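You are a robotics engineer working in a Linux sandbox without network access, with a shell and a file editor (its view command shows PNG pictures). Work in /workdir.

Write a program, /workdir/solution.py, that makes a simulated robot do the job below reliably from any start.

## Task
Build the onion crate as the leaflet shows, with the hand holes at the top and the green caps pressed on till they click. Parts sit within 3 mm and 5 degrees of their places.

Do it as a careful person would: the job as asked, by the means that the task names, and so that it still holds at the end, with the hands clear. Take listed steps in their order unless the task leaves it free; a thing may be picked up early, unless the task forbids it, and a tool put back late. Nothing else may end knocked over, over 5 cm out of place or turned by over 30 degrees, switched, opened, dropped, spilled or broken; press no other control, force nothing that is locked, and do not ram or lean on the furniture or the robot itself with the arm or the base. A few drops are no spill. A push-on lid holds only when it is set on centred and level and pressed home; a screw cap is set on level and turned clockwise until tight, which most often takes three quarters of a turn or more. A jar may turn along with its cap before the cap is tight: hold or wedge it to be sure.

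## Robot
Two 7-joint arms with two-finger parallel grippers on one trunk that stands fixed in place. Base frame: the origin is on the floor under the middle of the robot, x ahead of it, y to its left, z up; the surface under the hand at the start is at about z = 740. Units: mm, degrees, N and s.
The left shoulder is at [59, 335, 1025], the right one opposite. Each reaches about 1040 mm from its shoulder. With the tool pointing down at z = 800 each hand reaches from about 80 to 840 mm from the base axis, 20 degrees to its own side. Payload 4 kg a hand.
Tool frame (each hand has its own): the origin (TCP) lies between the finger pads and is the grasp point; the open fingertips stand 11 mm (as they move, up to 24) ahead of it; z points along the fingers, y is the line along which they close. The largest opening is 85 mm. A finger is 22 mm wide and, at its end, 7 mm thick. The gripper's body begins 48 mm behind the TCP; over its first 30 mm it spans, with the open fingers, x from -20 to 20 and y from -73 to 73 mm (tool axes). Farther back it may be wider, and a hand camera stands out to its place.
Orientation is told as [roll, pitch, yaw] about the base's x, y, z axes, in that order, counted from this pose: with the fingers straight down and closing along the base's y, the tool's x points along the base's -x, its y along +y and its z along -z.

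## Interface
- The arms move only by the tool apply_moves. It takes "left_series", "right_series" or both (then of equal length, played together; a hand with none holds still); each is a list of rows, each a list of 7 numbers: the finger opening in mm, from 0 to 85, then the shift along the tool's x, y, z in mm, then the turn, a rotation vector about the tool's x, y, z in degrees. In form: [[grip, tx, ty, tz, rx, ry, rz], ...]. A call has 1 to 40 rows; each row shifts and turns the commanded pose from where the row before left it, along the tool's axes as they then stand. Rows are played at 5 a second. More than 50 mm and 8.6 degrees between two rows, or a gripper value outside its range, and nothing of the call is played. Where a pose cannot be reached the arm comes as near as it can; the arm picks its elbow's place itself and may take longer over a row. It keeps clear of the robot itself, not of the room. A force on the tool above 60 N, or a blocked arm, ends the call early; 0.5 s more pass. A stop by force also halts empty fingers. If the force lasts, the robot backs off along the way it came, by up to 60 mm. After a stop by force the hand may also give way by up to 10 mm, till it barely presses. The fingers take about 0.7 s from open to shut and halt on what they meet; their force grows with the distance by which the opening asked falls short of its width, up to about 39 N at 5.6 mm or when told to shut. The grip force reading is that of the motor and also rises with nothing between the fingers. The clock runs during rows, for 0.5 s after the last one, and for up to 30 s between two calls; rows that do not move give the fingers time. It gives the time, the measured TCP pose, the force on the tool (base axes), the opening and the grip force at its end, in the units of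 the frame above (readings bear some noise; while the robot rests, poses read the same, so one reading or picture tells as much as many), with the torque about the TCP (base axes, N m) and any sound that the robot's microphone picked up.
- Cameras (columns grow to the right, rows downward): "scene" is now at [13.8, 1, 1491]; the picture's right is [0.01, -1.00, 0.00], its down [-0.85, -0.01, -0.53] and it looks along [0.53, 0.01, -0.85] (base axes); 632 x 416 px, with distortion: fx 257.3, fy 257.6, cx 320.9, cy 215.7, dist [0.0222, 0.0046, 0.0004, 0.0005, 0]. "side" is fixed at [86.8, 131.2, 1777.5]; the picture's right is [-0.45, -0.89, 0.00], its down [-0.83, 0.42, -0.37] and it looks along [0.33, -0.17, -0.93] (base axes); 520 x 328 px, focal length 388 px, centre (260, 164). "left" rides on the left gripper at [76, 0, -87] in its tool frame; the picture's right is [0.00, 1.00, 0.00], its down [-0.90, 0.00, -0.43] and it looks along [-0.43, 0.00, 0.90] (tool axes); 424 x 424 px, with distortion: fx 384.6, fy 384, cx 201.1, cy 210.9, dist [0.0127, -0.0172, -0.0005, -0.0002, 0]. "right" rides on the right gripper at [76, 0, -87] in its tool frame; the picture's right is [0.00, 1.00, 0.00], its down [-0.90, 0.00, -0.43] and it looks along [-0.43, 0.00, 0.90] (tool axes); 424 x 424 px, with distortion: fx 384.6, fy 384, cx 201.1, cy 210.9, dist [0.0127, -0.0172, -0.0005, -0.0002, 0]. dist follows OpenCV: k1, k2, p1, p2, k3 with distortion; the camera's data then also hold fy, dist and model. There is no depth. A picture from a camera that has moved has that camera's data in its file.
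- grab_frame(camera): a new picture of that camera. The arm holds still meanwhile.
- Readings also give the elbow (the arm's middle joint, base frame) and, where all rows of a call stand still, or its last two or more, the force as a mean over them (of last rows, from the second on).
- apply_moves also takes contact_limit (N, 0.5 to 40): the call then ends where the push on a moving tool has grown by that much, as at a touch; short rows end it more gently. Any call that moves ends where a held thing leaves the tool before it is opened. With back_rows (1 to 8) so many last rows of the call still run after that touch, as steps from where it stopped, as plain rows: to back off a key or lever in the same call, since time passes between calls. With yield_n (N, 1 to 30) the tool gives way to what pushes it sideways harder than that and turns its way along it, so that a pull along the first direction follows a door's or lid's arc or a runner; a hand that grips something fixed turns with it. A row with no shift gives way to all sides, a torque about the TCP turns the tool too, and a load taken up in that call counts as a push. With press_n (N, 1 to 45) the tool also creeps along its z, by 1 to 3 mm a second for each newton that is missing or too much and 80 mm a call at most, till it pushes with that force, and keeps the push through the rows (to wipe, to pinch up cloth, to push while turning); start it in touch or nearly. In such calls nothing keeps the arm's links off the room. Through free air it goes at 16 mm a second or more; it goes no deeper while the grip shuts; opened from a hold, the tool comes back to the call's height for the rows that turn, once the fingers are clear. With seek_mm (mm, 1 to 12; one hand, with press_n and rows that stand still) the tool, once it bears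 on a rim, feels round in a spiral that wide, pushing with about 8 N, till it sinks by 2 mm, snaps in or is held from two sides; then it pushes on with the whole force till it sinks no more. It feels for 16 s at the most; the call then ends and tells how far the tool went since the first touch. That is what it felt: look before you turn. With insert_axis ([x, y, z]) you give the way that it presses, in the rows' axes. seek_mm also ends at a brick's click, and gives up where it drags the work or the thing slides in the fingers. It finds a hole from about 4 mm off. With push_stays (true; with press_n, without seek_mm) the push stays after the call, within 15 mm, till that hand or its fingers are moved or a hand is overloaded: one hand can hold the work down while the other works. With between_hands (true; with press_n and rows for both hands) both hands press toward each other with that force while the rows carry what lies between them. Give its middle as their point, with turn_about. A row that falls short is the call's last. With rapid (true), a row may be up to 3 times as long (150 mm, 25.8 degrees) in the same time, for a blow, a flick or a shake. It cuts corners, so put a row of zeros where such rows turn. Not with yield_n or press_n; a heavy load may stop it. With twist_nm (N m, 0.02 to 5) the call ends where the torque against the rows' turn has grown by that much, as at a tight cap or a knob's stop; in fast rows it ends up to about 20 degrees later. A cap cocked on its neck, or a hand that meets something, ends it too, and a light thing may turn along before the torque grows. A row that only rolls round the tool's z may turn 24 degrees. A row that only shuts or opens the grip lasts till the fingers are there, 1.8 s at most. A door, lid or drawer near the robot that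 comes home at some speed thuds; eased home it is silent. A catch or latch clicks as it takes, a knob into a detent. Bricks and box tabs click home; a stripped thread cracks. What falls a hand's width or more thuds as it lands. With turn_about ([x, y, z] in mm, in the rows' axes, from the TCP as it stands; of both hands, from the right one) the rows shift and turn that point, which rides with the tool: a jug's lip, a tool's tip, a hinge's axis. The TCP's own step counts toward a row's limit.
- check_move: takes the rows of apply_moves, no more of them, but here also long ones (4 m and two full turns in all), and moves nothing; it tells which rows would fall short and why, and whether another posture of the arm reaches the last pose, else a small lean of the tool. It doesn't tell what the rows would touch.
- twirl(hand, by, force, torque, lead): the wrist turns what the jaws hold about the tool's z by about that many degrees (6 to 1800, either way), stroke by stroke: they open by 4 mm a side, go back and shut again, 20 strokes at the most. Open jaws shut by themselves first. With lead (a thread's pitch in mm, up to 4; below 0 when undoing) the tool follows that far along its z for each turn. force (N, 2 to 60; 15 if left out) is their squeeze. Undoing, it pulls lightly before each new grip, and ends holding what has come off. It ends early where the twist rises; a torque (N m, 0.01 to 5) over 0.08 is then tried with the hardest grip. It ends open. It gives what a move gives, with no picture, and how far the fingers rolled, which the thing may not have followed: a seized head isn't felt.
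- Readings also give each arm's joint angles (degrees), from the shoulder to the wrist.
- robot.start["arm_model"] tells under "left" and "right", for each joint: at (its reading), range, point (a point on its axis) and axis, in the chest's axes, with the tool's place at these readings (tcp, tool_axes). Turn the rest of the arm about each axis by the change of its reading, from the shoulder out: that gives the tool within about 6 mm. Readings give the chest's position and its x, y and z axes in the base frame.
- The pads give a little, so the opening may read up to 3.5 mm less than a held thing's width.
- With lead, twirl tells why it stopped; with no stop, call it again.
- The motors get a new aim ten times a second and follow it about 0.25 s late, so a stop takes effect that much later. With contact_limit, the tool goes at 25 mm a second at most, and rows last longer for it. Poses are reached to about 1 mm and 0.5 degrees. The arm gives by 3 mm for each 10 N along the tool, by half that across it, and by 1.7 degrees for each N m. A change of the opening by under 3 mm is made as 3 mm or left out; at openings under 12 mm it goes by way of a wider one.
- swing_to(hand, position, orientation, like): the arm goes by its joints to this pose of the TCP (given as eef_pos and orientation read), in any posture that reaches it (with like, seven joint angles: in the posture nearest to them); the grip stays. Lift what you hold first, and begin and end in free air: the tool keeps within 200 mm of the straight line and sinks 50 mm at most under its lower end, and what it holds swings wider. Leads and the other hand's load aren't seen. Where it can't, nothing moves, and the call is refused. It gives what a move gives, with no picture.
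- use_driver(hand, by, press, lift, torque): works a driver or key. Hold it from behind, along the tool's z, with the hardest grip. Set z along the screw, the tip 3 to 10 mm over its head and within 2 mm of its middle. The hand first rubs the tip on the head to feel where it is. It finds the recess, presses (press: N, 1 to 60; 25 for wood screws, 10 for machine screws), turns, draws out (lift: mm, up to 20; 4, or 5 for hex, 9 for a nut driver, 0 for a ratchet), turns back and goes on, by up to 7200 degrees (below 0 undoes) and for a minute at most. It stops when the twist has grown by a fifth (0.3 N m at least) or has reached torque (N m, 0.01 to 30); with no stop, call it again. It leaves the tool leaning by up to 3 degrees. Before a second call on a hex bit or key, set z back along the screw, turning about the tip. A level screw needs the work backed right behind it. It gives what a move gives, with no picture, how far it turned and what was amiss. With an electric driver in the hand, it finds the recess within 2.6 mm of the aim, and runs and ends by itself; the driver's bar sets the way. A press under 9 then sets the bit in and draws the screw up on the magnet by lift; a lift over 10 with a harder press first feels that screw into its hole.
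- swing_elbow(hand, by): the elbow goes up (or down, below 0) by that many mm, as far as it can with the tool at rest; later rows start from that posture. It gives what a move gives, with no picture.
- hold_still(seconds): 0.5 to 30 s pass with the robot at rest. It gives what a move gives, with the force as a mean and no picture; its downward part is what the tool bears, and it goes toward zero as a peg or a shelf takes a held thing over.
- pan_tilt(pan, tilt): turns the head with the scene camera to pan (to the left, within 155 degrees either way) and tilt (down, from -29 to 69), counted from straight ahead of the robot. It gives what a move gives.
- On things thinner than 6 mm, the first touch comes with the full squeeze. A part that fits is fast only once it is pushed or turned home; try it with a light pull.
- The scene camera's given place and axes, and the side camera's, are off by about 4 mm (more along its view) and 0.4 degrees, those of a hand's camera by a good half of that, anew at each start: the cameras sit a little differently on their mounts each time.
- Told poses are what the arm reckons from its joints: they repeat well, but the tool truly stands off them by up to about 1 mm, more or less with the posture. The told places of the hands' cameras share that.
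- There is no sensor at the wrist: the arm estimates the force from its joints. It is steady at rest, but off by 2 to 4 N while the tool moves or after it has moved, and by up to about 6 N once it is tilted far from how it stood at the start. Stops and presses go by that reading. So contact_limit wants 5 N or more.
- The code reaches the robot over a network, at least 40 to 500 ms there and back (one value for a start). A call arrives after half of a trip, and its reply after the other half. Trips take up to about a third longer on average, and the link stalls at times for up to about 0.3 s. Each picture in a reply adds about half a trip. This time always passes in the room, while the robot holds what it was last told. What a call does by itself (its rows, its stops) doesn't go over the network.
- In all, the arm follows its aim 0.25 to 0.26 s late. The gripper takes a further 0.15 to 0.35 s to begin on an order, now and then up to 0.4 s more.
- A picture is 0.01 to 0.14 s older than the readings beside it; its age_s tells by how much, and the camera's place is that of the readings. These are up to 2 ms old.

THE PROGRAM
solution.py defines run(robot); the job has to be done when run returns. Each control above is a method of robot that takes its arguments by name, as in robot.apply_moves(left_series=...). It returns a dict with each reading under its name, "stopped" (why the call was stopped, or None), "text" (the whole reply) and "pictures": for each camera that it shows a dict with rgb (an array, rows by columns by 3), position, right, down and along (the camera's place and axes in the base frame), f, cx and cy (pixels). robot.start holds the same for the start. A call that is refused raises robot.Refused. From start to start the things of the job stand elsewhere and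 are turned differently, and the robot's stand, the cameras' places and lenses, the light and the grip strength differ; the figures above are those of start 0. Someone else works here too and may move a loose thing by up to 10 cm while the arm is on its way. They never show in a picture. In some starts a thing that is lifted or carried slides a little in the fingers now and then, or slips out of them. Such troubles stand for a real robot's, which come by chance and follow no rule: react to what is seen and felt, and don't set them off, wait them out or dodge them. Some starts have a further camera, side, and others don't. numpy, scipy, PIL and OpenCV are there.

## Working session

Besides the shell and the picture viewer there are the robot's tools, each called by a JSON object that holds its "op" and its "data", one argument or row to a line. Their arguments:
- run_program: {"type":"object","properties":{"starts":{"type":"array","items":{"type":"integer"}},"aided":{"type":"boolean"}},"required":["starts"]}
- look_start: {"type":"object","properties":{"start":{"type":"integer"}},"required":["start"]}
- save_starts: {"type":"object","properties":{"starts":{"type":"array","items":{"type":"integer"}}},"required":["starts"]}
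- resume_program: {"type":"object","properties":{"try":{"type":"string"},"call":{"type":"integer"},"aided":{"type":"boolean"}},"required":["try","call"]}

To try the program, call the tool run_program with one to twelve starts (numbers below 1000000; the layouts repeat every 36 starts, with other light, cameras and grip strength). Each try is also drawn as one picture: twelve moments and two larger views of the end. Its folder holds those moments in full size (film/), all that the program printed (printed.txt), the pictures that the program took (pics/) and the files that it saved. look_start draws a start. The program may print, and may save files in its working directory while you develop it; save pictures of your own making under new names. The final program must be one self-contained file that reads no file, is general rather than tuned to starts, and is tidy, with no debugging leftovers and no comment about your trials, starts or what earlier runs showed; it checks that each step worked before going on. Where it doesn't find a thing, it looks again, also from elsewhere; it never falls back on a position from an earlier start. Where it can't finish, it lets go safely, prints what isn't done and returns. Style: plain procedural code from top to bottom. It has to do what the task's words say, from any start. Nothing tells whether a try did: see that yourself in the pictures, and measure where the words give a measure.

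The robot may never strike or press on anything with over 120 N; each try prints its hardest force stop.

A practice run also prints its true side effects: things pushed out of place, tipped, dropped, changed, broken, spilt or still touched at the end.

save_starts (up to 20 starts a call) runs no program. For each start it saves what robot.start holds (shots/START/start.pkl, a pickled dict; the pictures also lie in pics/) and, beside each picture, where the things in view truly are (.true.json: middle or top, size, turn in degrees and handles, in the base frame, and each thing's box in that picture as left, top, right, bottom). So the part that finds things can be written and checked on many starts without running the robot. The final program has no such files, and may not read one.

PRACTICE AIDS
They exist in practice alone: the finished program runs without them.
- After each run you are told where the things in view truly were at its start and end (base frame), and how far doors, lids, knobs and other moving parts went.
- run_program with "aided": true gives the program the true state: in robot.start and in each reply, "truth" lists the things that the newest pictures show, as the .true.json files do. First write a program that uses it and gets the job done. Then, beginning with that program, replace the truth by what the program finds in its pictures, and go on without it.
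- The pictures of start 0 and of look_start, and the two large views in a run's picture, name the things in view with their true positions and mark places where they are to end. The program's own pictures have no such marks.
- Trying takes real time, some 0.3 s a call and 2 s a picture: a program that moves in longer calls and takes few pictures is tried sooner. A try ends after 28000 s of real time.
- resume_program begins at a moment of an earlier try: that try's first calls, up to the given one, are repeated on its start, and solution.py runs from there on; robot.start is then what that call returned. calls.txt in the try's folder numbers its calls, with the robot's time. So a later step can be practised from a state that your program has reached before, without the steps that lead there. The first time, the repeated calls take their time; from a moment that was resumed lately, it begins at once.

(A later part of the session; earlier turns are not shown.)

```bash
cd /workdir; cat src/b_vis.py
```

```text
# ---------------------------------------------------------------- pictures

def make_view(camera, picture, correction, parts, hands):
    """A picture, freed of distortion, with its camera's pose; hands are the grippers in it, as (pose, boxes)."""
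    told = from_axes(picture["position"], [picture["right"], picture["down"], picture["along"]])
    lens = np.array([[picture["f"], 0, picture["cx"]], [0, picture.get("fy", picture["f"]), picture["cy"]], [0, 0, 1]])
    maps = cv2.initUndistortRectifyMap(lens, np.array(picture.get("dist", np.zeros(5)), float), None, lens,
                                       picture["rgb"].shape[1::-1], cv2.CV_32FC1)
    image = cv2.GaussianBlur(picture["rgb"].astype(np.float32) / 255, (0, 0), 0.7)
    image = cv2.remap(image, *maps, cv2.INTER_CUBIC, borderMode=cv2.BORDER_REPLICATE)
    noise = float(np.median(norm(image[:, 2:] - image[:, :-2], axis=2)))
    return {"camera": camera, "told": told, "pose": told @ correction, "lens": lens, "image": image, "noise": noise,
            "parts": parts, "hands": hands}


def project(view, points):
    """The pixels of points in the base frame."""
    local = (points - view["pose"][:3, 3]) @ (view["pose"][:3, :3] @ view["lens"].T)
    return local[..., :2] / np.maximum(local[..., 2:], 1e-3)


def ray_of(view, pixels):
    return unit(np.insert(np.asarray(pixels, float), 2, 1, axis=-1) @ (view["pose"][:3, :3] @ inv(view["lens"])).T)


def at_height(view, pixel, z):
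    """Where the rays through pixels meet a level plane."""
    ray = ray_of(view, pixel)
    return view["pose"][:3, 3] + ray * (z - view["pose"][2, 3]) / np.minimum(ray[..., 2:], -1e-3)


def in_picture(view, pixels, margin=5):
    height, width = view["image"].shape[:2]
    return ((pixels >= margin) & (pixels <= np.array([width, height]) - 1 - margin)).all(-1)


def lookup(image, pixels):
    """Interpolated image values at an array of pixels."""
    flat = np.clip(pixels, -9, 9999).reshape(-1, 2).astype(np.float32)
    padded = np.resize(flat, (len(flat) // 1000 + 1, 1000, 2))
    values = cv2.remap(image, padded, None, cv2.INTER_LINEAR, borderMode=cv2.BORDER_REPLICATE)
    return values.reshape((-1,) + image.shape[2:])[:len(flat)].reshape(pixels.shape[:-1] + image.shape[2:])


def crosses(low, high, pace):
    """Which lines of sight pass through a box, given its corners from the eye and one over each line's run."""
    a, b = low[..., None] * pace, high[..., None] * pace
    enter, leave = np.minimum(a, b).max(-2), np.maximum(a, b).min(-2)
    return (enter < leave) & (leave > 0) & (enter < 1)


def unhidden(view, points):
    """Which points the camera sees past the known parts and the grippers."""
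    eye = view["pose"][:3, 3]
    solids = [(pose, boxes, 1.2) for pose, boxes in view["hands"]]
    solids += [(p["pose"], SHAPES[p["kind"]]["boxes"], -0.45) for p in view["parts"]]
    runs, seen = np.ascontiguousarray((points - eye).T), np.ones(len(points), bool)
    for pose, boxes, margin in solids:
        start, pace = (eye - pose[:3, 3]) @ pose[:3, :3], 1 / (pose[:3, :3].T @ runs + 1e-9)
        low, high = boxes[:, 0::2] - margin - start, boxes[:, 1::2] + margin - start
        near = np.flatnonzero(seen & crosses(low.min(0), high.max(0), pace))
        seen[near] = ~crosses(low, high, pace[:, near]).any(0)
    return seen


def cap_outline(eye):
    """The outline of a cap as it is seen from a point in its own frame."""
    angles = np.arange(48) * np.pi / 24
    rings = np.array([(r * np.cos(a), r * np.sin(a), z) for r, z in CAP_PROFILE for a in angles])
    sight = unit(np.array([0, 0, 11.5]) - eye)
    across = np.linalg.svd(sight[None])[2][1:]
    flat = (rings - eye) @ across.T / ((rings - eye) @ sight)[:, None]
    rim = rings[cv2.convexHull(flat.astype(np.float32), returnPoints=False)[:, 0]]
    points, directions, _ = along_edges(loop(list(rim)), 1.5, 0.75)
    return points, directions


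def edge_points(view, part):
    """A part's edge points in its own frame, with the outlines of its round pieces."""
    points, directions, numbers = SHAPES[part["kind"]]["edges"]
    eye = apply(inv(part["pose"]), view["pose"][:3, 3])
    if part["kind"] == "post":
        side = unit(np.cross(eye, UP)) * 4.0
        pin = [(s * side + UP * (POST_HEIGHT + 1), s * side + UP * (POST_HEIGHT + PIN_HEIGHT - 3)) for s in (-1, 1)]
        more, ways, extra = along_edges(pin, 1.5, 0.5)
        return np.vstack([points, more]), np.vstack([directions, ways]), np.r_[numbers, 500 + extra]
    if part["kind"] == "cap":
        more, ways = cap_outline(eye)
        return np.vstack([points, more]), np.vstack([directions, ways]), np.r_[numbers, np.full(len(more), 500)]
    return points, directions, numbers


def visible_edges(view, parts):
    """The parts' edge points that can be seen. Those that can't be told from other edges get no weight."""
    columns = []
    for index, part in enumerate(parts):
        local, directions, numbers = edge_points(view, part)
        columns.append((np.full(len(local), index), numbers, apply(part["pose"], local), directions @ part["pose"][:3, :3].T))
    owner, number, points, directions = (np.concatenate(column) for column in zip(*columns))
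    keep = in_picture(view, project(view, points))
    keep[keep] = unhidden(view, points[keep])
    owner, number, points, directions = owner[keep], number[keep], points[keep], directions[keep]
    pixels = project(view, points)
    tangent = project(view, points + 0.1 * directions) - pixels
    scale = norm(tangent, axis=1) * 10
    tangent = unit(tangent)
    normal = np.stack([-tangent[:, 1], tangent[:, 0]], 1)
    keep = scale > 0.08
    if len(pixels):
        i, j = cKDTree(pixels).query_pairs(4.5, output_type="ndarray").T
        apart = np.abs(((pixels[i] - pixels[j]) * normal[i]).sum(1))
        rivals = ((owner[i] != owner[j]) | (number[i] != number[j])) & (apart > 0.9) & (apart < 3.0)
        rivals &= np.abs((tangent[i] * tangent[j]).sum(1)) > 0.96
        keep[i[rivals]] = keep[j[rivals]] = False
    return {"owner": owner, "points": points, "directions": directions, "pixels": pixels,
            "tangent": tangent, "normal": normal, "weight": np.minimum(scale / 1.5, 1) * keep}


def match_edges(view, edges, reach):
    """How far across each edge point the picture shows an edge, and how sure that is."""
    across = np.arange(-reach - 1.25, reach + 1.3, 0.25)
    line = (edges["pixels"][:, None] + across[:, None] * edges["normal"][:, None]).astype(np.float32)
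    profile = sum(lookup(view["image"], line + np.float32(along * edges["tangent"][:, None])) for along in range(-2, 3)) / 5
    slope = np.sqrt((profile[:, 8:] - profile[:, :-8]) ** 2 @ np.ones(3, np.float32))
    across = across[5:-5]
    left, middle, right = slope[:, :-2], slope[:, 1:-1], slope[:, 2:]
    merit = middle * ((middle >= left) & (middle > right)) * np.exp(-(across / reach) ** 2)
    pick = (np.arange(len(merit)), merit.argmax(1))
    bend = np.minimum(left[pick] - 2 * middle[pick] + right[pick], -1e-9)
    offset = across[pick[1]] + 0.125 * np.clip((left[pick] - right[pick]) / bend, -1, 1)
    floor = 0.012 + 1.2 * view["noise"]
    sure = np.clip((middle[pick] - floor) / (2 * floor), 0, 1) * (merit[pick] > 0)
    return offset, sure


def pixel_motion(view, points, about):
    """How the pixels of points move with the six numbers of a step of the frame that carries them."""
    axes = about[:3, :3].T
    arms = points - about[:3, 3]
    motion = [np.broadcast_to(axis, points.shape) for axis in axes]
    motion += [np.radians(np.cross(axis, arms)) for axis in axes]
    here = project(view, points)
    return np.stack([(project(view, points + 0.01 * m) - here) * 100 for m in motion], 2)


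def body(members, about, spread):
    """Parts or views that a fit may move as one about a frame, or each in its own if that is None.
    Spread tells how far they may go each of the six ways."""
    return {"members": members, "about": about, "spread": np.array(spread, float) + 1e-4,
            "step": np.zeros(6), "start": [m["pose"] for m in members]}


def is_among(thing, things):
    return any(other is thing for other in things)


def move_body(b, step):
    b["step"] = step
    change = frame(step[:3], step[3:])
    for member, start in zip(b["members"], b["start"]):
        member["pose"] = start @ change if b["about"] is None else b["about"] @ change @ inv(b["about"]) @ start


def fit(views, bodies, fixed=(), reaches=(5, 3.5, 2.5, 2.5)):
    """Move the bodies till the edges of their parts lie on those in the pictures.

    A body of views corrects their cameras. Each part gets how much of its edges should show as
    "shown", and the share of that which was found as "found".
    """
    parts = [m for b in bodies for m in b["members"] if "kind" in m] + list(fixed)
    spread = np.concatenate([b["spread"] for b in bodies])
    for reach in reaches:
        rows, offsets, weights, shares, owners = [], [], [], [], []
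        for view in views:
            edges = visible_edges(view, parts)
            offset, sure = match_edges(view, edges, reach)
            row = np.zeros((len(offset), 6 * len(bodies)))
            for k, b in enumerate(bodies):
                moved = np.array([is_among(part, b["members"]) - is_among(view, b["members"]) for part in parts])
                about = view["pose"] if b["about"] is None else stepped(b["about"], b["step"])
                motion = pixel_motion(view, edges["points"], about)
                row[:, 6 * k:6 * k + 6] = np.einsum("ni,nij->nj", edges["normal"], motion) * moved[edges["owner"], None]
            rows.append(row), offsets.append(offset), weights.append(sure * edges["weight"])
            shares.append(edges["weight"]), owners.append(edges["owner"])
        row, offset, weight, share, owner = (np.concatenate(c) for c in (rows, offsets, weights, shares, owners))
        so_far = np.concatenate([b["step"] for b in bodies])
        change = np.zeros(len(spread))
        for tolerance in reach * np.array([0.6, 0.45, 0.3, 0.25, 0.25]):
            miss = offset - row @ change
            trust = weight / (1 + (miss / tolerance) ** 2) ** 2
            normal = (row.T * trust) @ row + np.diag(spread ** -2)
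            change = np.linalg.solve(normal, (row.T * trust) @ offset - so_far / spread ** 2)
        for k, b in enumerate(bodies):
            move_body(b, (so_far + change)[6 * k:6 * k + 6])
    hit = (np.abs(offset - row @ change) < 1.0) & (weight > 0.1 * share)
    for k, part in enumerate(parts):
        part["shown"] = share[owner == k].sum()
        part["found"] = (share * hit)[owner == k].sum() / max(part["shown"], 10)


def edge_maps(view):
    """The strength of the picture's edges for each of eight directions, from 0 to 1."""
    if "edge maps" not in view:
        gx = cv2.Sobel(view["image"], cv2.CV_32F, 1, 0) / 4
        gy = cv2.Sobel(view["image"], cv2.CV_32F, 0, 1) / 4
        xx, xy, yy = (product @ np.ones(3, np.float32) for product in (gx * gx, gx * gy, gy * gy))
        strength = np.maximum(np.sqrt(xx + yy) - 1.5 * view["noise"], 0)
        strength /= strength + 0.07
        angles = np.arange(8, dtype=np.float32)[:, None, None] * np.float32(np.pi / 8)
        share = (xx * np.cos(angles) ** 2 + xy * np.sin(2 * angles) + yy * np.sin(angles) ** 2) / (xx + yy + 1e-9)
        view["edge maps"] = strength * share * share * share
    return view["edge maps"]


def sector_of(run_x, run_y):
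    """Which of the eight edge maps shows an edge that runs this way in the picture."""
    return (np.arctan2(run_x, -run_y) * np.float32(8 / np.pi) + 8.5).astype(int) % 8


def widened(maps, grain):
    """Edge maps that forgive a miss of about half a grain, in pixels, and are empty at the border."""
    width = 2 * int(grain / 2) + 1
    maps = np.array([cv2.GaussianBlur(cv2.dilate(m, np.ones((width, width))), (0, 0), grain / 3) for m in maps])
    maps[:, [0, -1]] = maps[:, :, [0, -1]] = 0
    return maps


def support(view, maps, poses, points, directions, weights):
    """For each of many poses, how well the edge maps bear out edge points that are given in its frame."""
    cameras = np.float32(view["lens"] @ (inv(view["pose"]) @ poses)[:, :3])
    points, directions = np.float32(np.c_[points, np.ones(len(points))].T), np.float32(directions.T)
    scores = []
    for chunk in np.array_split(cameras, len(cameras) // 200 + 1):
        (x, y, z), (dx, dy, dz) = (chunk @ points).swapaxes(0, 1), (chunk[:, :, :3] @ directions).swapaxes(0, 1)
        x, y = x / np.maximum(z, 1), y / np.maximum(z, 1)
        column, row = np.clip(x + 0.5, 0, maps.shape[2] - 1).astype(int), np.clip(y + 0.5, 0, maps.shape[1] - 1).astype(int)
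        scores.append(maps[sector_of(dx - x * dz, dy - y * dz), row, column] @ np.float32(weights))
    return np.concatenate(scores)


def best_step(views, parts, about, spans, grain):
    """Of a grid of steps about a frame, within spans each way, the one that lays the parts' edges best."""
    seen = [(view, visible_edges(view, parts)) for view in views]
    seen = [(view, edges) for view, edges in seen if len(edges["owner"]) > 5]
    if not seen:
        return np.zeros(6)
    speeds = [np.percentile(norm(pixel_motion(view, edges["points"], about), axis=1), 85, axis=0) for view, edges in seen]
    sweep = np.array(spans) * np.max(speeds, axis=0)
    while np.prod(2 * np.ceil(sweep / grain) + 1) > 30000:
        grain *= 1.15
    grid = np.array(list(itertools.product(*[np.linspace(-span, span, 2 * int(count) + 1)
                                             for span, count in zip(spans, np.ceil(sweep / grain))])))
    poses, score = about @ frames(grid) @ inv(about), 0
    for view, edges in seen:
        every = len(edges["owner"]) * len(grid) // 5000000 + 1
        score += every * support(view, widened(edge_maps(view), grain), poses,
                                 *(edges[key][::every] for key in ("points", "directions", "weight")))
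    return grid[np.argmax(score * (1 - 0.04 * norm(grid / (np.array(spans) + 1e-6), axis=1)))]


def search(views, b, spans, grain=3.0):
    """Move a body of parts by the step that lays its edges best."""
    step = best_step(views, b["members"], stepped(b["about"], b["step"]), spans, grain)
    move_body(b, step_of(stepped(stepped(np.eye(4), b["step"]), step)))


def locate(views, members, about, spread, spans, doubtful=0.93):
    """Fit parts where they are thought to be and, if in doubt, where a search puts them; keep the better."""
    near = body(members, about, spread)
    fit(views, [near], reaches=(3, 2.5))
    scores = [(part["found"], part["shown"]) for part in members]
    if share_found(members) < doubtful:
        before = share_found(members)
        wide = body(members, stepped(about, near["step"]), spread)
        search(views, wide, spans, 2.0)
        fit(views, [body(members, stepped(wide["about"], wide["step"]), 2 * np.array(spread))], reaches=(4, 3, 2.5))
        if share_found(members) < before + 0.04:
            move_body(near, near["step"])
            for part, score in zip(members, scores):
                part["found"], part["shown"] = score
    return share_found(members)


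def share_found(parts):
    return sum(part["found"] * part["shown"] for part in parts) / max(sum(part["shown"] for part in parts), 1)
```

```bash
cd /workdir; cat src/c_find.py src/d_move.py
```

```text
# ---------------------------------------------------------------- finding things by colour

def colour_maps(view):
    """How much each pixel looks like wood, the pale table, a dark mat or a green cap."""
    if "colours" not in view:
        height, width = view["image"].shape[:2]
        pixels = np.stack(np.meshgrid(np.arange(0, width, 6), np.arange(0, height, 6)), -1).reshape(-1, 2)
        places = at_height(view, pixels, TABLE)
        ahead = (places[:, 0] > 150) & (places[:, 0] < 900) & (np.abs(places[:, 1]) < 600)
        colours = lookup(view["image"], pixels[ahead] if ahead.sum() > 200 else pixels)
        white = np.median(colours[colours[:, 2] >= np.percentile(colours[:, 2], 75)], axis=0)
        red, green, blue = np.moveaxis(view["image"] / white, 2, 0)
        wood = np.clip(((red - blue) / (red + blue + 0.1) - 0.05) / 0.08, 0, 1)
        bright = np.clip(((red + green + blue) / 3 - 0.5) / 0.2, 0, 1)
        view["colours"] = {"wood": wood, "pale": (1 - wood) * bright, "dark": (1 - wood) * (1 - bright),
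                           "green": (green - np.maximum(red, blue)) / (green + 0.08)}
    return view["colours"]


def ring(box, margin, spacing=30.0):
    """Points round the top of a box, that far outside its edge."""
    x0, x1, y0, y1, _, z = box
    outline = rectangle((x0 + x1) / 2, (y0 + y1) / 2, (x1 - x0) / 2 + margin, (y1 - y0) / 2 + margin, z)
    return along_edges(outline, spacing, 5.0)[0]


def colour_marks(kind):
    """Points in a thing's frame, and the colour that is to be seen at them."""
    box = SHAPES[kind]["boxes"][0]
    if kind == "leaflet":
        pictures = [(9, 79, -152, -49, 0), (25, 72, 66, 140, 0)]
        upright = LEAFLET_LEAN @ frame(turn=(0, -90, 0))
        return [(colour, apply(upright, np.vstack([ring((*p[:4], 0, 0), margin, 15.0) for p in pictures])))
                for colour, margin in (("wood", -9), ("pale", 18))]
    if kind == "board":
        return [("wood", np.vstack([ring(box, -7), ring(box, -50)])), ("pale", ring(box, 14))]
    wood = [apply(pose, SHAPES[name]["middle"] + along) for name, pose in LAID_OUT[kind]
            for along in np.outer((-0.7, 0, 0.7), np.eye(3)[2 if name == "post" else 0])
            * np.ptp(SHAPES[name]["wire"], axis=0) / 2]
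    return [("dark", ring(box, -7)), ("pale", ring(box, 12)), ("wood", np.array(wood))]


def find_by_colour(view, kind, z, low, high):
    """The level pose, between two corners (x, y, yaw), at which a thing's colours match best."""
    maps, marks = colour_maps(view), colour_marks(kind)
    for step in (np.array([14.0, 14.0, 9.0]), np.array([3.0, 3.0, 1.5])):
        xs, ys, yaws = (np.arange(a, b + s / 2, s) for a, b, s in zip(low, high, step))
        places = np.array([(x, y, z) for x in xs for y in ys], np.float32)
        blurred = {colour: cv2.GaussianBlur(maps[colour], (0, 0), step[0] / 9) for colour, _ in marks}
        scores = np.array([np.mean([lookup(blurred[colour], project(view, places[:, None] + apply(
            level(0, 0, 0, yaw), points))).mean(1) for colour, points in marks], axis=0) for yaw in yaws])
        turn, place = np.nonzero(scores >= scores.max() - (0.02 if step[0] < 5 else 0))
        best = np.c_[places[place, :2], yaws[turn]].mean(0)
        low, high = best - 1.3 * step, best + 1.3 * step
    return level(best[0], best[1], z, best[2]), scores.max()


def greenness(view):
    return np.clip(colour_maps(view)["green"] / 0.12, 0, 1).astype(np.float32)


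def green_spots(view):
    """About where the caps lie that a picture shows."""
    grid = np.moveaxis(np.mgrid[120:950:2.5, -700:700:2.5, MAT + 11:MAT + 12][..., 0], 0, -1)
    pixels = project(view, grid)
    green = cv2.GaussianBlur(lookup(greenness(view), pixels) * in_picture(view, pixels, 1), (0, 0), 2.6)
    spots = []
    for spot in grid[(green > 0.42) & (green == cv2.dilate(green, np.ones((11, 11))))]:
        x, y, _ = apply(inv(job["leaflet"]["pose"]), spot)
        if (x < 0 or abs(y) > 330) and all(norm(spot - other) > 15 for other in spots):
            spots.append(spot)
    return spots


def greenest_point(views, near, others):
    """The middle of a cap about this point, at any height, that isn't one of the others; or None."""
    grid = np.mgrid[-70:71:2.5, -70:71:2.5, TABLE + 11.5:TABLE + 150:2.5].reshape(3, -1).T + near * (1, 1, 0)
    for other in others:
        grid = grid[norm(grid - other, axis=1) > 20]
    score = np.zeros(len(grid))
    for view in views:
        radius = 12 * view["lens"][0, 0] / norm(near - view["pose"][:3, 3])
        pixels = project(view, grid)
        green = greenness(view)
        for other in others:
            size = 14 * view["lens"][0, 0] / norm(other - view["pose"][:3, 3])
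            cv2.circle(green, np.clip(project(view, other), -999, 999).astype(int), int(size), 0, -1)
        score += lookup(cv2.GaussianBlur(green, (0, 0), 0.55 * radius), pixels) * in_picture(view, pixels)
    best = np.argmax(score - norm(grid - near, axis=1) / 120)
    log("   green", grid[best] - near, score[best])  #DEV
    return grid[best] if score[best] > 1.1 else None


def cap_pose(middle, axis):
    """The pose of a cap with this middle and axis; its y axis is level."""
    pose = level(*middle, np.degrees(np.arctan2(axis[1], axis[0]))) @ frame(turn=(0, angle_between(axis, UP), 0))
    return pose @ frame(-SHAPES["cap"]["middle"])


def cap_axis(views, middle):
    """Which way a cap's top points: away from its dark hole, or up if no picture shows the hole."""
    count = np.arange(900) + 0.5
    z, angle = 1 - count / 450, count * np.pi * (3 - np.sqrt(5))
    ways = np.c_[np.sqrt(1 - z * z) * np.cos(angle), np.sqrt(1 - z * z) * np.sin(angle), z]
    u = unit(np.cross(ways, UP))
    spokes = np.stack([np.cos(a) * u + np.sin(a) * np.cross(ways, u) for a in np.arange(10) * np.pi / 5], 1)
    mouths = middle + 11.5 * ways[:, None]
    score = np.zeros(len(ways))
    for view in views:
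        sight = unit(view["pose"][:3, 3] - middle)
        inside, round_it = (project(view, mouths + radius * spokes) for radius in (2.0, 6.3))
        hole, face = (lookup(view["image"][..., 1], pixels) for pixels in (inside, round_it))
        darkness = np.clip(1 - hole.mean(1) / (np.sort(face, axis=1)[:, 2] + 0.01), 0, 1)
        in_sight = (ways @ sight > 0.3) & unhidden(view, mouths[:, 0]) & (lookup(greenness(view), round_it).mean(1) > 0.7)
        score += darkness ** 2 * in_sight
    log("   hole", np.sqrt(score.max()), ways[score.argmax()])  #DEV
    return -unit((score[:, None] * ways)[score > 0.8 * score.max()].sum(0)) if score.max() > 0.3 ** 2 else UP


# ---------------------------------------------------------------- moving

OTHER = {"left": "right", "right": "left"}
SIDE = {"left": 1, "right": -1}
SAFE_HEIGHT = TABLE + 168
HOME_JOINTS = {"left": [-13, 31, -50, 81, 24, 79, 90], "right": [2, 21, -38, 83, 13, 80, 90]}

job = {}


class Setback(Exception):
    """A step has not worked and must be started afresh."""


def tool_pose(position, yaw=0.0, lean=(0, 0)):
    """A tool pose that points down, leant about its level axes and then turned by yaw."""
    pose = level(*position, yaw) @ frame(turn=(*lean, 0))
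    pose[:3, :3] = pose[:3, :3] @ FINGERS_DOWN
    return pose


def yaw_and_lean(pose):
    x, y, z, w = Rotation.from_matrix(pose[:3, :3] @ FINGERS_DOWN).as_quat()
    yaw = np.degrees(2 * np.arctan2(z, w))
    rest = level(0, 0, 0, -yaw)[:3, :3] @ pose[:3, :3] @ FINGERS_DOWN
    return yaw, Rotation.from_matrix(rest).as_rotvec(degrees=True)[:2]


def measured(hand):
    pose = frame(job["now"][hand + "_eef_pos"])
    pose[:3, :3] = Rotation.from_euler("xyz", job["now"][hand + "_orientation"], degrees=True).as_matrix() @ FINGERS_DOWN
    return pose


def opening(hand):
    return job["now"][hand + "_finger_gap"]


def posture(hand, pose):
    """The arm's wrist and elbow for a tool pose, its last joint's angle, and how near its limits it is."""
    shoulder = job[hand]["shoulder"]
    wrist = pose[:3, 3] - 310 * pose[:3, 2]
    span = norm(wrist - shoulder)
    way = (wrist - shoulder) / span
    along = min((421 ** 2 - 314 ** 2 + span ** 2) / (2 * span), 421)
    outward = unit(np.array([-way[1], way[0], 0]))
    raised = UP / norm(way[:2]) - way * way[2] / norm(way[:2])
    elbow = shoulder + along * way + np.sqrt(421 ** 2 - along ** 2) * (0.97 * raised + 0.24 * SIDE[hand] * outward)
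    forearm = unit(wrist - elbow) @ pose[:3, :3]
    pitch, roll = np.degrees(np.arccos(forearm[2])), np.degrees(np.arctan2(forearm[1], forearm[0]))
    over = np.array([(span - 680) / 45, (280 - span) / 33, (pitch - 98) / 16, (35 - pitch) / 20, (abs(roll) - 135) / 25])
    return {"wrist": wrist, "elbow": elbow, "roll": roll, "strain": max(over.max(), 0)}


def arms_apart(hand, pose, other_pose):
    """About how much room there is between the two arms with their tools at these poses."""
    arms = []
    for name, tool in ((hand, pose), (OTHER[hand], other_pose)):
        arm = posture(name, tool)
        arms.append(np.vstack([apply(tool, [(0, 0, -20), (55, 0, -100), (0, 0, -90), (10, 0, -200)]),
                               np.linspace(arm["wrist"], arm["elbow"], 5)]))
    return norm(arms[0][:, None] - arms[1], axis=2).min() - 130


def load_points(kind, in_hand):
    """The corners of a held part in the tool frame, with room for it to slide a little."""
    return apply(in_hand, box_corners(SHAPES[kind]["bounds"])) + (0, 0, 12)


def underside(hand):
    """Points in the tool frame that tell how low the hand and what it holds reach."""
    points = box_corners(hand_boxes(opening(hand)))
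    part = job[hand]["holds"]
    if part is None:
        return points
    return np.vstack([points, load_points(part["kind"], job[hand]["in hand"])])


def raised(pose, points):
    """The pose, lifted as far as needed to keep these points above everything on the table."""
    return shifted(pose, UP * max(SAFE_HEIGHT - apply(pose, points)[:, 2].min(), 0))


def over_the_top(hand, start, goal, points):
    """Poses from start to goal at a safe height, turning the way round that the wrist allows."""
    a, b = raised(start, points), raised(goal, points)
    (yaw_a, lean_a), (yaw_b, lean_b) = yaw_and_lean(a), yaw_and_lean(b)
    short = wrap(yaw_b - yaw_a)
    paths = []
    for turn in (short, short - np.copysign(360, short)):
        count = int(max(norm(b[:3, 3] - a[:3, 3]) / 45, np.hypot(turn, norm(lean_b - lean_a)) / 8)) + 1
        paths.append([raised(tool_pose(a[:3, 3] + t * (b[:3, 3] - a[:3, 3]), yaw_a + t * turn,
                                       lean_a + t * (lean_b - lean_a)), points) for t in np.linspace(0, 1, count + 1)])
    jumps = [np.abs(np.diff([posture(hand, pose)["roll"] for pose in path])).max() > 180 for path in paths]
    return paths[int(jumps[0] and not jumps[1])]


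def rows_through(start, poses, grip, stride=48.0, turn=8.4):
    """Rows that lead from a pose through the given ones in straight lines."""
    rows = []
    for pose in poses:
        step = step_of(inv(start) @ pose)
        count = int(np.ceil(max(norm(step[:3]) / stride, norm(step[3:]) / turn) - 1e-3))
        for k in range(count):
            shift = frame(turn=-step[3:] * k / count)[:3, :3] @ step[:3] / count
            rows.append([float(v) for v in (grip, *shift, *step[3:] / count)])
        start = pose if count else start
    return rows


def can_reach(hand, poses):
    """Whether the arm can pass through these poses from where it is."""
    rows = rows_through(job[hand]["aim"], poses, job[hand]["grip"], 1000, 90)
    reply = job["robot"].check_move(**{hand + "_series": rows}) if rows else {}
    if reply.get(hand + " hand would fall short"): log("   check", hand, len(rows), reply.get(hand + " hand would fall short")[:110])  #DEV
    return not reply.get(hand + " hand would fall short")


def is_astray(hand, distance, angle):
    off = step_of(inv(job[hand]["aim"]) @ measured(hand))
    return norm(off[:3]) > distance or norm(off[3:]) > angle


def is_holding(hand):
    return abs(opening(hand) - job[hand]["width"] + 0.5) < 3


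def move(hand, poses, stride=48.0, rest=0, **options):
    """Move through poses and then rest for some rows. Returns whether the hand got there."""
    state = job[hand]
    rows = rows_through(state["aim"], poses, state["grip"], stride) + [[float(state["grip"])] + [0.0] * 6] * rest
    for first in range(0, len(rows), 40):
        trail = list(itertools.accumulate(np.array(rows[first:first + 40])[:, 1:], stepped, initial=state["aim"]))
        reply = job["now"] = job["robot"].apply_moves(**{hand + "_series": rows[first:first + 40]}, **options)
        job["heard"] += str(reply.get("heard", ""))
        note_reply(hand)  #DEV
        arrived = not reply["stopped"] and not any("out of reach" in key for key in reply)
        touched = options and reply["stopped"] and "measured" not in reply["stopped"]
        state["aim"] = trail[-1] if arrived else point_on_line(trail, measured(hand)) if touched else measured(hand)
        if not options and is_astray(hand, 5, 2):
            job["now"] = job["robot"].hold_still(seconds=0.8)
            if is_astray(hand, 5, 2):
                log("   resync", hand, step_of(inv(state["aim"]) @ measured(hand)))  #DEV
                state["aim"], arrived = measured(hand), arrived and not is_astray(hand, 14, 5)
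        if state["holds"] is not None and not is_holding(hand):
            raise Setback(f"the {state['holds']['kind']} slipped from the fingers")
        if not arrived:
            return False
    return True


def point_on_line(trail, pose):
    """The pose on the line of a straight trail that is nearest to the given one."""
    nearest = min(trail, key=lambda other: norm((other - pose)[:3, 3]))
    way = unit((trail[-1] - trail[0])[:3, 3])
    return shifted(nearest, way * (way @ (pose - nearest)[:3, 3]))


def set_grip(hand, grip):
    job[hand]["grip"] = grip
    return move(hand, [], rest=4)


def move_by(hand, shift, **options):
    return move(hand, [shifted(job[hand]["aim"], shift)], **options)


def rise(hand):
    """Straight up, till the hand and what it holds are above everything on the table."""
    return move(hand, [raised(job[hand]["aim"], underside(hand))], rest=2)


def park(hand):
    """Out to the hand's own side, clear of the scene camera's view and of the other arm."""
    position, yaw = [400.0, SIDE[hand] * 520.0, TABLE + 340], SIDE[hand] * 90
    arrived = move(hand, over_the_top(hand, job[hand]["aim"], tool_pose(position, yaw), underside(hand)))
    if not arrived or np.abs(np.subtract(job["now"][hand + "_joint angles"], job[hand]["home"])).max() > 50:
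        swing_home(hand)


def swing_home(hand):
    """By the joints to the place at the side, in the posture from which the wrist turns freely."""
    position, yaw = [400.0, SIDE[hand] * 520.0, TABLE + 340], SIDE[hand] * 90
    move_by(hand, UP * max(position[2] - job[hand]["aim"][2, 3], 0))
    job["now"] = job["robot"].swing_to(hand=hand, position=position, orientation=[0, 0, yaw], like=HOME_JOINTS[hand])
    job[hand].update(aim=tool_pose(position, yaw), home=job["now"][hand + "_joint angles"])
    log("   home", hand, job["now"][hand + "_joint angles"])  #DEV


def travel(hand, goal, rest=0):
    """To a pose, over the top of everything; if the arm sticks on the way, anew from the side."""
    for last_try in (False, True):
        if move(hand, over_the_top(hand, job[hand]["aim"], goal, underside(hand)) + [goal], rest=rest):
            return True
        if not last_try:
            park(hand)
    return False


def clearance(pose, grip, things, enough=10.0):
    """How near the hand at a pose comes to the table and to these things, up to a distance that is enough."""
    boxes, back = hand_boxes(grip), inv(pose)
    corners = box_corners(boxes)
    low, high = corners.min(0) - enough, corners.max(0) + enough
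    room = min(apply(pose, corners)[:, 2].min() - TABLE, enough)
    for thing in things:
        form, place = SHAPES[thing["kind"]], back @ thing["pose"]
        outline = apply(place, form["outline"])
        if room > 0 and (outline.max(0) > low).all() and (outline.min(0) < high).all():
            wire = apply(place, form["wire"])
            room = min(room, distance_to_boxes(wire[((wire > low) & (wire < high)).all(1)], boxes),
                       distance_to_boxes((corners - place[:3, 3]) @ place[:3, :3], form["boxes"]))
    return room


def is_inside(part, things, depth):
    """Whether a part reaches deeper than this into one of these things, above the mats."""
    wire = apply(part["pose"], SHAPES[part["kind"]]["wire"])
    wire = wire[wire[:, 2] > MAT - depth]
    return any(distance_to_boxes(apply(inv(thing["pose"]), wire), SHAPES[thing["kind"]]["boxes"] + (depth, -depth) * 3) == 0
               for thing in things)


# ---------------------------------------------------------------- looking

def look(camera):
    """A new picture. A hand's picture also tells where its tool, and so what it holds, truly is."""
    reply = job["robot"].grab_frame(camera=camera)
    job["truth"] = reply.get("truth", [])  #DEV
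    picture = reply["pictures"][camera]
    view = make_view(camera, picture, job[camera]["correction"] if camera in OTHER else np.eye(4), job["things"], [])
    for hand in OTHER:
        boxes = hand_boxes(opening(hand))
        if hand == camera:
            view["tool"] = view["told"] @ inv(CAMERA_ON_TOOL)
            view["hands"].append((view["tool"], boxes[:10]))
        else:
            view["hands"].append((measured(hand), boxes))
    return view


def aimed_at(target, distance, yaw, lean):
    """The tool pose that puts the target in the middle of its camera's picture."""
    camera = tool_pose((0, 0, 0), yaw, lean) @ CAMERA_ON_TOOL
    return tool_pose(target - distance * camera[:3, 2] - camera[:3, 3], yaw, lean)


def go_to_view(hand, target, distance, misfit, others=None):
    """Bring a hand's camera to a good place to see a target from; misfit rates a line of sight."""
    others = [job[OTHER[hand]]["aim"]] if others is None else others
    points = underside(hand)
    here = posture(hand, job[hand]["aim"])["roll"]
    camera = job[hand]["aim"] @ CAMERA_ON_TOOL
    sight = target - camera[:3, 3]
    choices = []
    if angle_between(sight, camera[:3, 2]) < 11 and norm(sight) > distance - 50:
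        choices.append((misfit(unit(sight)) + abs(norm(sight) - distance) / 100, job[hand]["aim"]))
    for yaw, lean_x, lean_y in itertools.product(range(0, 360, 15), (-36, -18, 0, 18, 36), (-45, -30, -15, 0, 15, 30)):
        nearest = aimed_at(target, distance, yaw, (lean_x, lean_y))
        sight = (nearest @ CAMERA_ON_TOOL)[:3, 2]
        cost = misfit(sight) + np.hypot(lean_x, lean_y) / 100
        for farther in (0, 70, 140):
            pose = shifted(nearest, -farther * sight)
            arm = posture(hand, pose)
            if arm["strain"] < 0.8 and apply(pose, points)[:, 2].min() > SAFE_HEIGHT - 2:
                effort = 2 * arm["strain"] ** 2 + abs(arm["roll"] - here) / 400 + norm((pose - job[hand]["aim"])[:3, 3]) / 1000
                choices.append((cost + farther / 100 + effort, pose))
    for last_try in (False, True):
        clear = (pose for _, pose in sorted(choices, key=lambda choice: choice[0])
                 if min(arms_apart(hand, pose, other) for other in others) > 50
                 and clearance(pose, 85, [job["leaflet"]], 31) > 30)
        for pose in itertools.islice(clear, 6):
            if can_reach(hand, thinned(over_the_top(hand, job[hand]["aim"], pose, points))):
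                return travel(hand, pose, rest=2)
        if not last_try:
            park(hand)
    return False


def views_round(target, distance, slant):
    """Pictures of a place from four sides, taken by the nearer hand at this slant from straight down."""
    hand = "left" if target[1] > 0 else "right"
    park(OTHER[hand])
    job[hand]["grip"] = 85
    ahead = np.degrees(np.arctan2(*(target - job[hand]["shoulder"])[1::-1]))
    views = []
    for side in (45, 135, 225, 315)[::1 if posture(hand, job[hand]["aim"])["roll"] < 0 else -1]:
        wanted = (level(0, 0, 0, ahead + side) @ frame(turn=(0, -slant, 0)))[:3, :3] @ -UP

        def misfit(sight):
            eye = {"pose": frame(target - distance * sight), "hands": [], "parts": crate_parts() + [job["leaflet"]]}
            off = angle_between(sight, wanted)
            return (off / 20) ** 2 + (4 if off > 60 or not unhidden(eye, target[None])[0] else 0)

        if go_to_view(hand, target, distance, misfit):
            views.append(look(hand))
            log("   view", hand, side, int(angle_between(views[-1]["pose"][:3, 2], wanted)), int(posture(hand, job[hand]["aim"])["roll"]))  #DEV
    return views


def thinned(path):
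    return path[:-1:4] + path[-1:]
```

```bash
cd /workdir; cat src/e_job.py src/f_take.py
```

```text
# ---------------------------------------------------------------- getting to know the table

def resting(part, across=3.0, turn=2.0):
    """A body for a part that stands on something: it can only have shifted and turned level."""
    return body([part], frame(middle_of(part)), (across, across, 0.02, 0.15, 0.15, turn))


def wake_up(robot):
    """Note where the arms are, and bring both into a known posture at the sides."""
    start = robot.start
    job.clear()
    job.update(robot=robot, now=start, things=[], lost=[], heard="")
    chest = from_axes(start["chest position"], start["chest axes"])
    for hand in OTHER:
        job[hand] = {"aim": measured(hand), "grip": 85, "holds": None, "correction": np.eye(4),
                     "shoulder": apply(chest, start["arm_model"][hand]["point"][1])}
    for hand in OTHER:
        swing_home(hand)
    job["now"] = robot.pan_tilt(pan=0, tilt=56)


def survey():
    """Find the board, the two mats with their parts and the leaflet in the scene picture."""
    view = look("scene")
    for kind, z, low, high in (("board", TABLE + 18, (250, -350, -90), (820, 350, 81)),
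                               ("left mat", MAT, (150, 0, -27), (620, 620, 27)),
                               ("right mat", MAT, (230, -620, -27), (700, 0, 27))):
        pose, score = find_by_colour(view, kind, z, low, high)
        log(kind, step_of(pose), score)  #DEV
        job[kind] = new_part(kind, pose)
        job[kind]["parts"] = [new_part(name, pose @ place) for name, place in LAID_OUT.get(kind, [])]
        job["things"] += [job[kind]] + job[kind]["parts"]
    x, y = job["board"]["pose"][:2, 3]
    pose, score = find_by_colour(view, "leaflet", TABLE, (x + 60, y - 250, -27), (x + 350, y + 250, 27))
    job["leaflet"] = new_part("leaflet", pose @ LEAFLET_LEAN)
    job["things"].append(job["leaflet"])
    note_caps(view)


def loose(kind):
    return [thing for thing in job["things"] if thing["kind"] == kind and not thing.get("placed")]


def crate_parts():
    return [job["board"]] + [thing for thing in job["things"] if thing.get("placed")]


def forget(part):
    job["things"][:] = others_than(part)


def others_than(part):
    return [thing for thing in job["things"] if thing is not part]


def note_caps(view):
    """Add the caps that a picture shows and that aren't known yet."""
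    for spot in green_spots(view):
        known = [middle_of(cap) for cap in job["things"] if cap["kind"] == "cap"]
        if all(norm(np.cross(middle - spot, unit(spot - view["pose"][:3, 3]))) > 20 for middle in known):
            job["things"].append(new_part("cap", cap_pose(spot, UP)))


def calibrate(hand):
    """Look at the hand's own mat from several sides, to place its parts and the camera on its mount."""
    mat = job[hand + " mat"]
    target = np.mean([middle_of(part) for part in mat["parts"]], axis=0)
    together = body([mat] + mat["parts"], frame(target), (15, 15, 0, 0, 0, 3))
    mount = body([], None, (2.5, 2.5, 3.5, 0.3, 0.3, 0.3))
    for roll, aside in ((120, 0), (85, 50), (20, -60), (-50, 60), (-125, -50)):
        poses = [aimed_at(target, 310, yaw, (0, 0)) @ frame((0, aside, 0)) for yaw in range(0, 360, 5)]
        pose = min(poses, key=lambda p: abs(posture(hand, p)["roll"] + SIDE[hand] * roll))
        if posture(hand, pose)["strain"] > 1 or not travel(hand, raised(pose, underside(hand)), rest=3):
            continue
        view = look(hand)
        mount["members"].append(view), mount["start"].append(view["told"])
        move_body(mount, mount["step"])
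        if len(mount["members"]) == 1:
            search([view], together, (22, 22, 0, 0, 0, 3), 5.0)
            search([view], together, (4, 4, 0, 0, 0, 1), 2.0)
        fit(mount["members"], [together, mount], reaches=(7, 5, 3.5, 2.5))
        log(hand, roll, job["now"][hand + "_joint angles"], mount["step"], together["step"], np.array([p["found"] for p in mat["parts"]]))  #DEV
    fit(mount["members"], [mount] + [resting(part, 1.0, 1.0) for part in mat["parts"]], reaches=(3.5, 2.5, 2.5))
    job[hand]["correction"] = frame(mount["step"][:3], mount["step"][3:])
    log(hand, mount["step"], np.array([p["found"] for p in mat["parts"]]))  #DEV
    keep("cal_" + hand, mount["members"])  #DEV


def inspect_cap(cap):
    """Look at a cap from all round, to see where it lies and which way up. It is forgotten if it is gone."""
    views = views_round(middle_of(cap), 300, 42)
    others = [middle_of(thing) for thing in others_than(cap) if thing["kind"] == "cap"]
    middle = greenest_point(views, middle_of(cap), others)
    keep("cap", views)  #DEV
    if middle is None:
        return forget(cap)
    cap.update(pose=cap_pose(middle, UP), seen=True)
    locate(views, [cap], frame(middle), (2, 2, 1.5, 0, 0, 0), (6, 6, 6, 0, 0, 0), 0.85)
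    middle = middle_of(cap)
    axis = cap_axis(views, middle)
    if axis[2] < 0.99:
        cap["pose"] = cap_pose(middle, axis)
        fit(views, [body([cap], frame(middle), (1, 1, 1, 5, 5, 5))], reaches=(2.5, 2.5))
        axis = cap["pose"][:3, 2]
        cap["pose"] = cap_pose(middle_of(cap), axis if axis[2] > -0.98 else -UP)
    log("cap", middle_of(cap), "tilt", angle_between(cap["pose"][:3, 2], UP), cap["pose"][:3, 2], cap["found"])  #DEV


# ---------------------------------------------------------------- choosing a grasp

def grip(axes, width, gap, points, depth, lifts):
    """A way to hold a part: the axes along which the fingers may close, the part's width there, the
    opening that goes round it, the points that they may grip as (cost, x, z), how far the fingertips
    go past such a point, and by how much the grip may be shallower where there is no room."""
    return {"axes": axes, "width": width, "gap": gap, "points": points, "depth": depth, "lifts": lifts}


def either_side(z, *alongs):
    return [((x / 45) ** 2, x, z) for x in sorted({sign * along for along in alongs for sign in (1, -1)})]


GRIPS = {
    "post": [grip([X, Y], 24, 42, [(0, 0, 82), (1.5, 0, 55), (2, 0, 25)], 19.5, (0, 6, 12, 18))],
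    "end board": [grip([Y], 7, 26, either_side(78, 0, 12, 24, 36, 46), 20, (0, 8, 16, 24)),
                  grip([Z], 66, 73, either_side(33, 0, 8), 2.2, (0, 1, 2)),
                  grip([Z], 16, 23, either_side(94, 0, 8), 2.2, (0, 1, 2))],
    "slat": [grip([Y], 7, 18, either_side(16, 0, 15, 30, 50), 12, (0, 4, 8, 12)),
             grip([Z], 27, 37, either_side(17, 0, 25, 52), 2.2, (0, 1, 2))],
    "rail": [grip([Y], 26, 34, either_side(5, 0, 20, 50, 75), 9, (0, 2, 4, 6, 8)),
             grip([Z], 10, 24, either_side(5, 0, 40, 75), 11, (0, 4, 8))],
    "cap": [grip([level(0, 0, 0, a)[:3, 0] for a in range(0, 180, 30)], 24, 36, [(0, 0, 11.5)], 8, (0, 2, 4)),
            grip([Z], 23, 36, [(2, 0, 11.5)], 8, (0, 2, 4))],
}
USUAL_HAND = {"post": "right", "end board": "right", "slat": "left", "rail": "left", "cap": "right"}


def between_fingers(y):
    """The way up that passes between fingers which close along y."""
    return unit(UP - y * y[2])


def grasps_of(part):
    """Tool poses for gripping a part as it lies, each with a cost for leaning and being off its middle.
    A leaning finger's corner goes no deeper than an upright finger's tip."""
    for how in GRIPS[part["kind"]]:
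        for axis, sign in itertools.product(how["axes"], (1, -1)):
            y = sign * part["pose"][:3, :3] @ axis
            up = between_fingers(y)
            for lean, (cost, x, z) in itertools.product(range(-60, 61, 10) if abs(y[2]) < 0.72 else (), how["points"]):
                corner = how["depth"] * np.cos(np.radians(lean)) + 11 * np.sin(np.radians(abs(lean)))
                point = apply(part["pose"], (x, 0, z)) + up * max(corner - max(how["depth"], 10 * (how["depth"] > 5)), 0)
                tool = from_axes(point, [np.cross(up, y), y, -up]) @ frame(turn=(0, lean, 0))
                yield cost + (lean / 30) ** 2 + 10 * abs(y[2]), how, tool @ frame(Z * (how["depth"] - fingertip(how["width"])))


def reach_strain(hand, pose, points):
    return max(posture(hand, tool)["strain"] for tool in (pose, raised(pose, points)))


def ways_to_carry(hand, parts, goals, count=6):
    """The best ways to take one of these parts to a goal, within reach and touching nothing.

    goals(part, grasp) lists where a part may go when it is held so, as (cost, pose).
    """
    choices = []
    for part in parts:
        for cost, how, pick in grasps_of(part):
            grasp = inv(part["pose"]) @ pick
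            points = np.vstack([box_corners(hand_boxes(how["gap"])), load_points(part["kind"], inv(grasp))])
            strain = reach_strain(hand, pick, points)
            for extra, goal in goals(part, grasp) if strain < 1 else ():
                put = goal @ grasp
                put_strain = reach_strain(hand, put, points) if put[2, 2] < -0.3 else 1
                if put_strain < 1:
                    choices.append({"cost": cost + extra + 2 * (strain ** 2 + put_strain ** 2), "part": part,
                                    "how": how, "pick": pick, "goal": goal, "points": points})
    ways = []
    for way in sorted(choices, key=lambda way: way["cost"])[:600]:
        if len(ways) >= count and way["cost"] > ways[count - 1]["cost"]:
            break
        if find_room(way):
            ways = sorted(ways + [way], key=lambda way: way["cost"])
    return ways[:count]


def find_room(way):
    """Settle on the deepest grip at which the hand touches nothing, neither taking nor putting."""
    part, how = way["part"], way["how"]
    for lift in how["lifts"]:
        pick = shifted(way["pick"], lift * between_fingers(way["pick"][:3, 1]))
        grasp = inv(part["pose"]) @ pick
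        room = min(clearance(pose @ grasp, gap, others_than(part))
                   for pose in (part["pose"], way["goal"]) for gap in (how["gap"], how["width"]))
        if min(room, clearance(pick, how["gap"], [part])) > 1.2:
            way.update(pick=pick, grasp=grasp, cost=way["cost"] + max(0.5 - room / 10, 0) + lift / 30)
            way["room"] = round(float(room), 1), lift  #DEV
            return True
    return False


# ---------------------------------------------------------------- taking a part, and letting it go

def steer(hand, tool, wanted, gain=1.0):
    """The pose to ask for, so that the tool, now truly at one pose, comes to the wanted one."""
    return stepped(tool, gain * step_of(inv(tool) @ wanted)) @ inv(tool) @ job[hand]["aim"]


def backed_off(tool, distance):
    return shifted(tool, distance * between_fingers(tool[:3, 1]))


def hover_over(hand, way):
    """Open the hand high over a part; the other hand makes way if need be."""
    hover = raised(backed_off(way["pick"], 50), box_corners(hand_boxes(60)))
    if arms_apart(hand, hover, job[OTHER[hand]]["aim"]) < 80:
        park(OTHER[hand])
    job[hand]["grip"] = 60
    return travel(hand, hover)


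def can_carry(hand, way):
    put = way["goal"] @ way["grasp"]
    return can_reach(hand, [way["pick"]] + thinned(over_the_top(hand, way["pick"], put, way["points"])) + [put])


def confirm_place(hand, part, span):
    """See that a part lies where it is thought to, and place it exactly. Returns the tool's true pose."""
    view = look(hand)
    turn = 0 if part["kind"] == "cap" else 1
    before = part["pose"]  #DEV
    found = locate([view], [part], frame(middle_of(part)), (2, 2, 0.02, 0.1, 0.1, turn),
                   (span, span, 0, 0, 0, 5 * turn), 0.8)
    log("take", part["kind"], step_of(inv(before) @ part["pose"]), "found", found, int(part["shown"]), "lag", step_of(inv(job[hand]["aim"]) @ view["tool"])[:3], truth_near(part["kind"], middle_of(part)))  #DEV
    keep("take_" + part["kind"], [view])  #DEV
    if found < (0.35 if part["kind"] == "cap" else 0.55):
        lose(part)
        raise Setback(f"the {part['kind']} is not where it was")
    return view["tool"]


def grip_part(hand, way):
    """Look at a part from just above it, then go round it and shut the fingers."""
    part, how = way["part"], way["how"]
    job[hand].update(grip=how["gap"] + 14, gap=how["gap"], width=how["width"])
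    if not move(hand, [backed_off(way["pick"], 45)], rest=3):
        raise Setback(f"the hand did not get to the {part['kind']}")
    tool = confirm_place(hand, part, 8)
    pick = steer(hand, tool, part["pose"] @ way["grasp"])
    job[hand]["grip"] = how["gap"]
    move(hand, [backed_off(pick, 42)], rest=3)
    arrived = move(hand, [pick], contact_limit=10)
    if arrived:
        set_grip(hand, 0)
    log("gripped", arrived, opening(hand), job["now"][hand + "_ft_force"])  #DEV
    if not arrived or not is_holding(hand):
        let_go(hand)
        lose(part)
        raise Setback(f"the fingers did not close on the {part['kind']}")


def take(hand, way):
    """Grip a part and lift it out of its place."""
    grip_part(hand, way)
    job[hand].update({"holds": way["part"], "in hand": inv(way["grasp"]), "origin": way["part"]["pose"]})
    move_by(hand, UP * 24, stride=8)


def push_down(hand, distance, force):
    """Move down till the push has grown by this force, and tell how far the tool truly went."""
    before = measured(hand)
    arrived = move_by(hand, -UP * distance, stride=5 if force < 10 else 2, rest=1, contact_limit=force)
    log("  push", distance, force, "-" if arrived else "stopped", measured(hand)[:3, 3] - before[:3, 3], job["now"][hand + "_ft_force"])  #DEV
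    return before[2, 3] - measured(hand)[2, 3]


def let_go(hand):
    """Open the fingers a little, and go straight up."""
    job[hand]["holds"] = None
    set_grip(hand, job[hand]["gap"])
    move(hand, [backed_off(job[hand]["aim"], 42)], stride=14)
    job[hand]["grip"] = 60
    rise(hand)


def put_back(hand):
    """Set what is left in the fingers down where it came from; it has to be looked for again."""
    part = job[hand]["holds"]
    part["pose"] = measured(hand) @ job[hand]["in hand"]
    if opening(hand) > 2.5:
        job[hand]["width"] = opening(hand)
        travel(hand, raised(job[hand]["origin"] @ inv(job[hand]["in hand"]), underside(hand)), rest=2)
        part["pose"] = job[hand]["origin"]
        push_down(hand, (job[hand]["aim"] @ job[hand]["in hand"])[2, 3] - part["pose"][2, 3] + 3, 7)
    let_go(hand)
    lose(part)
```

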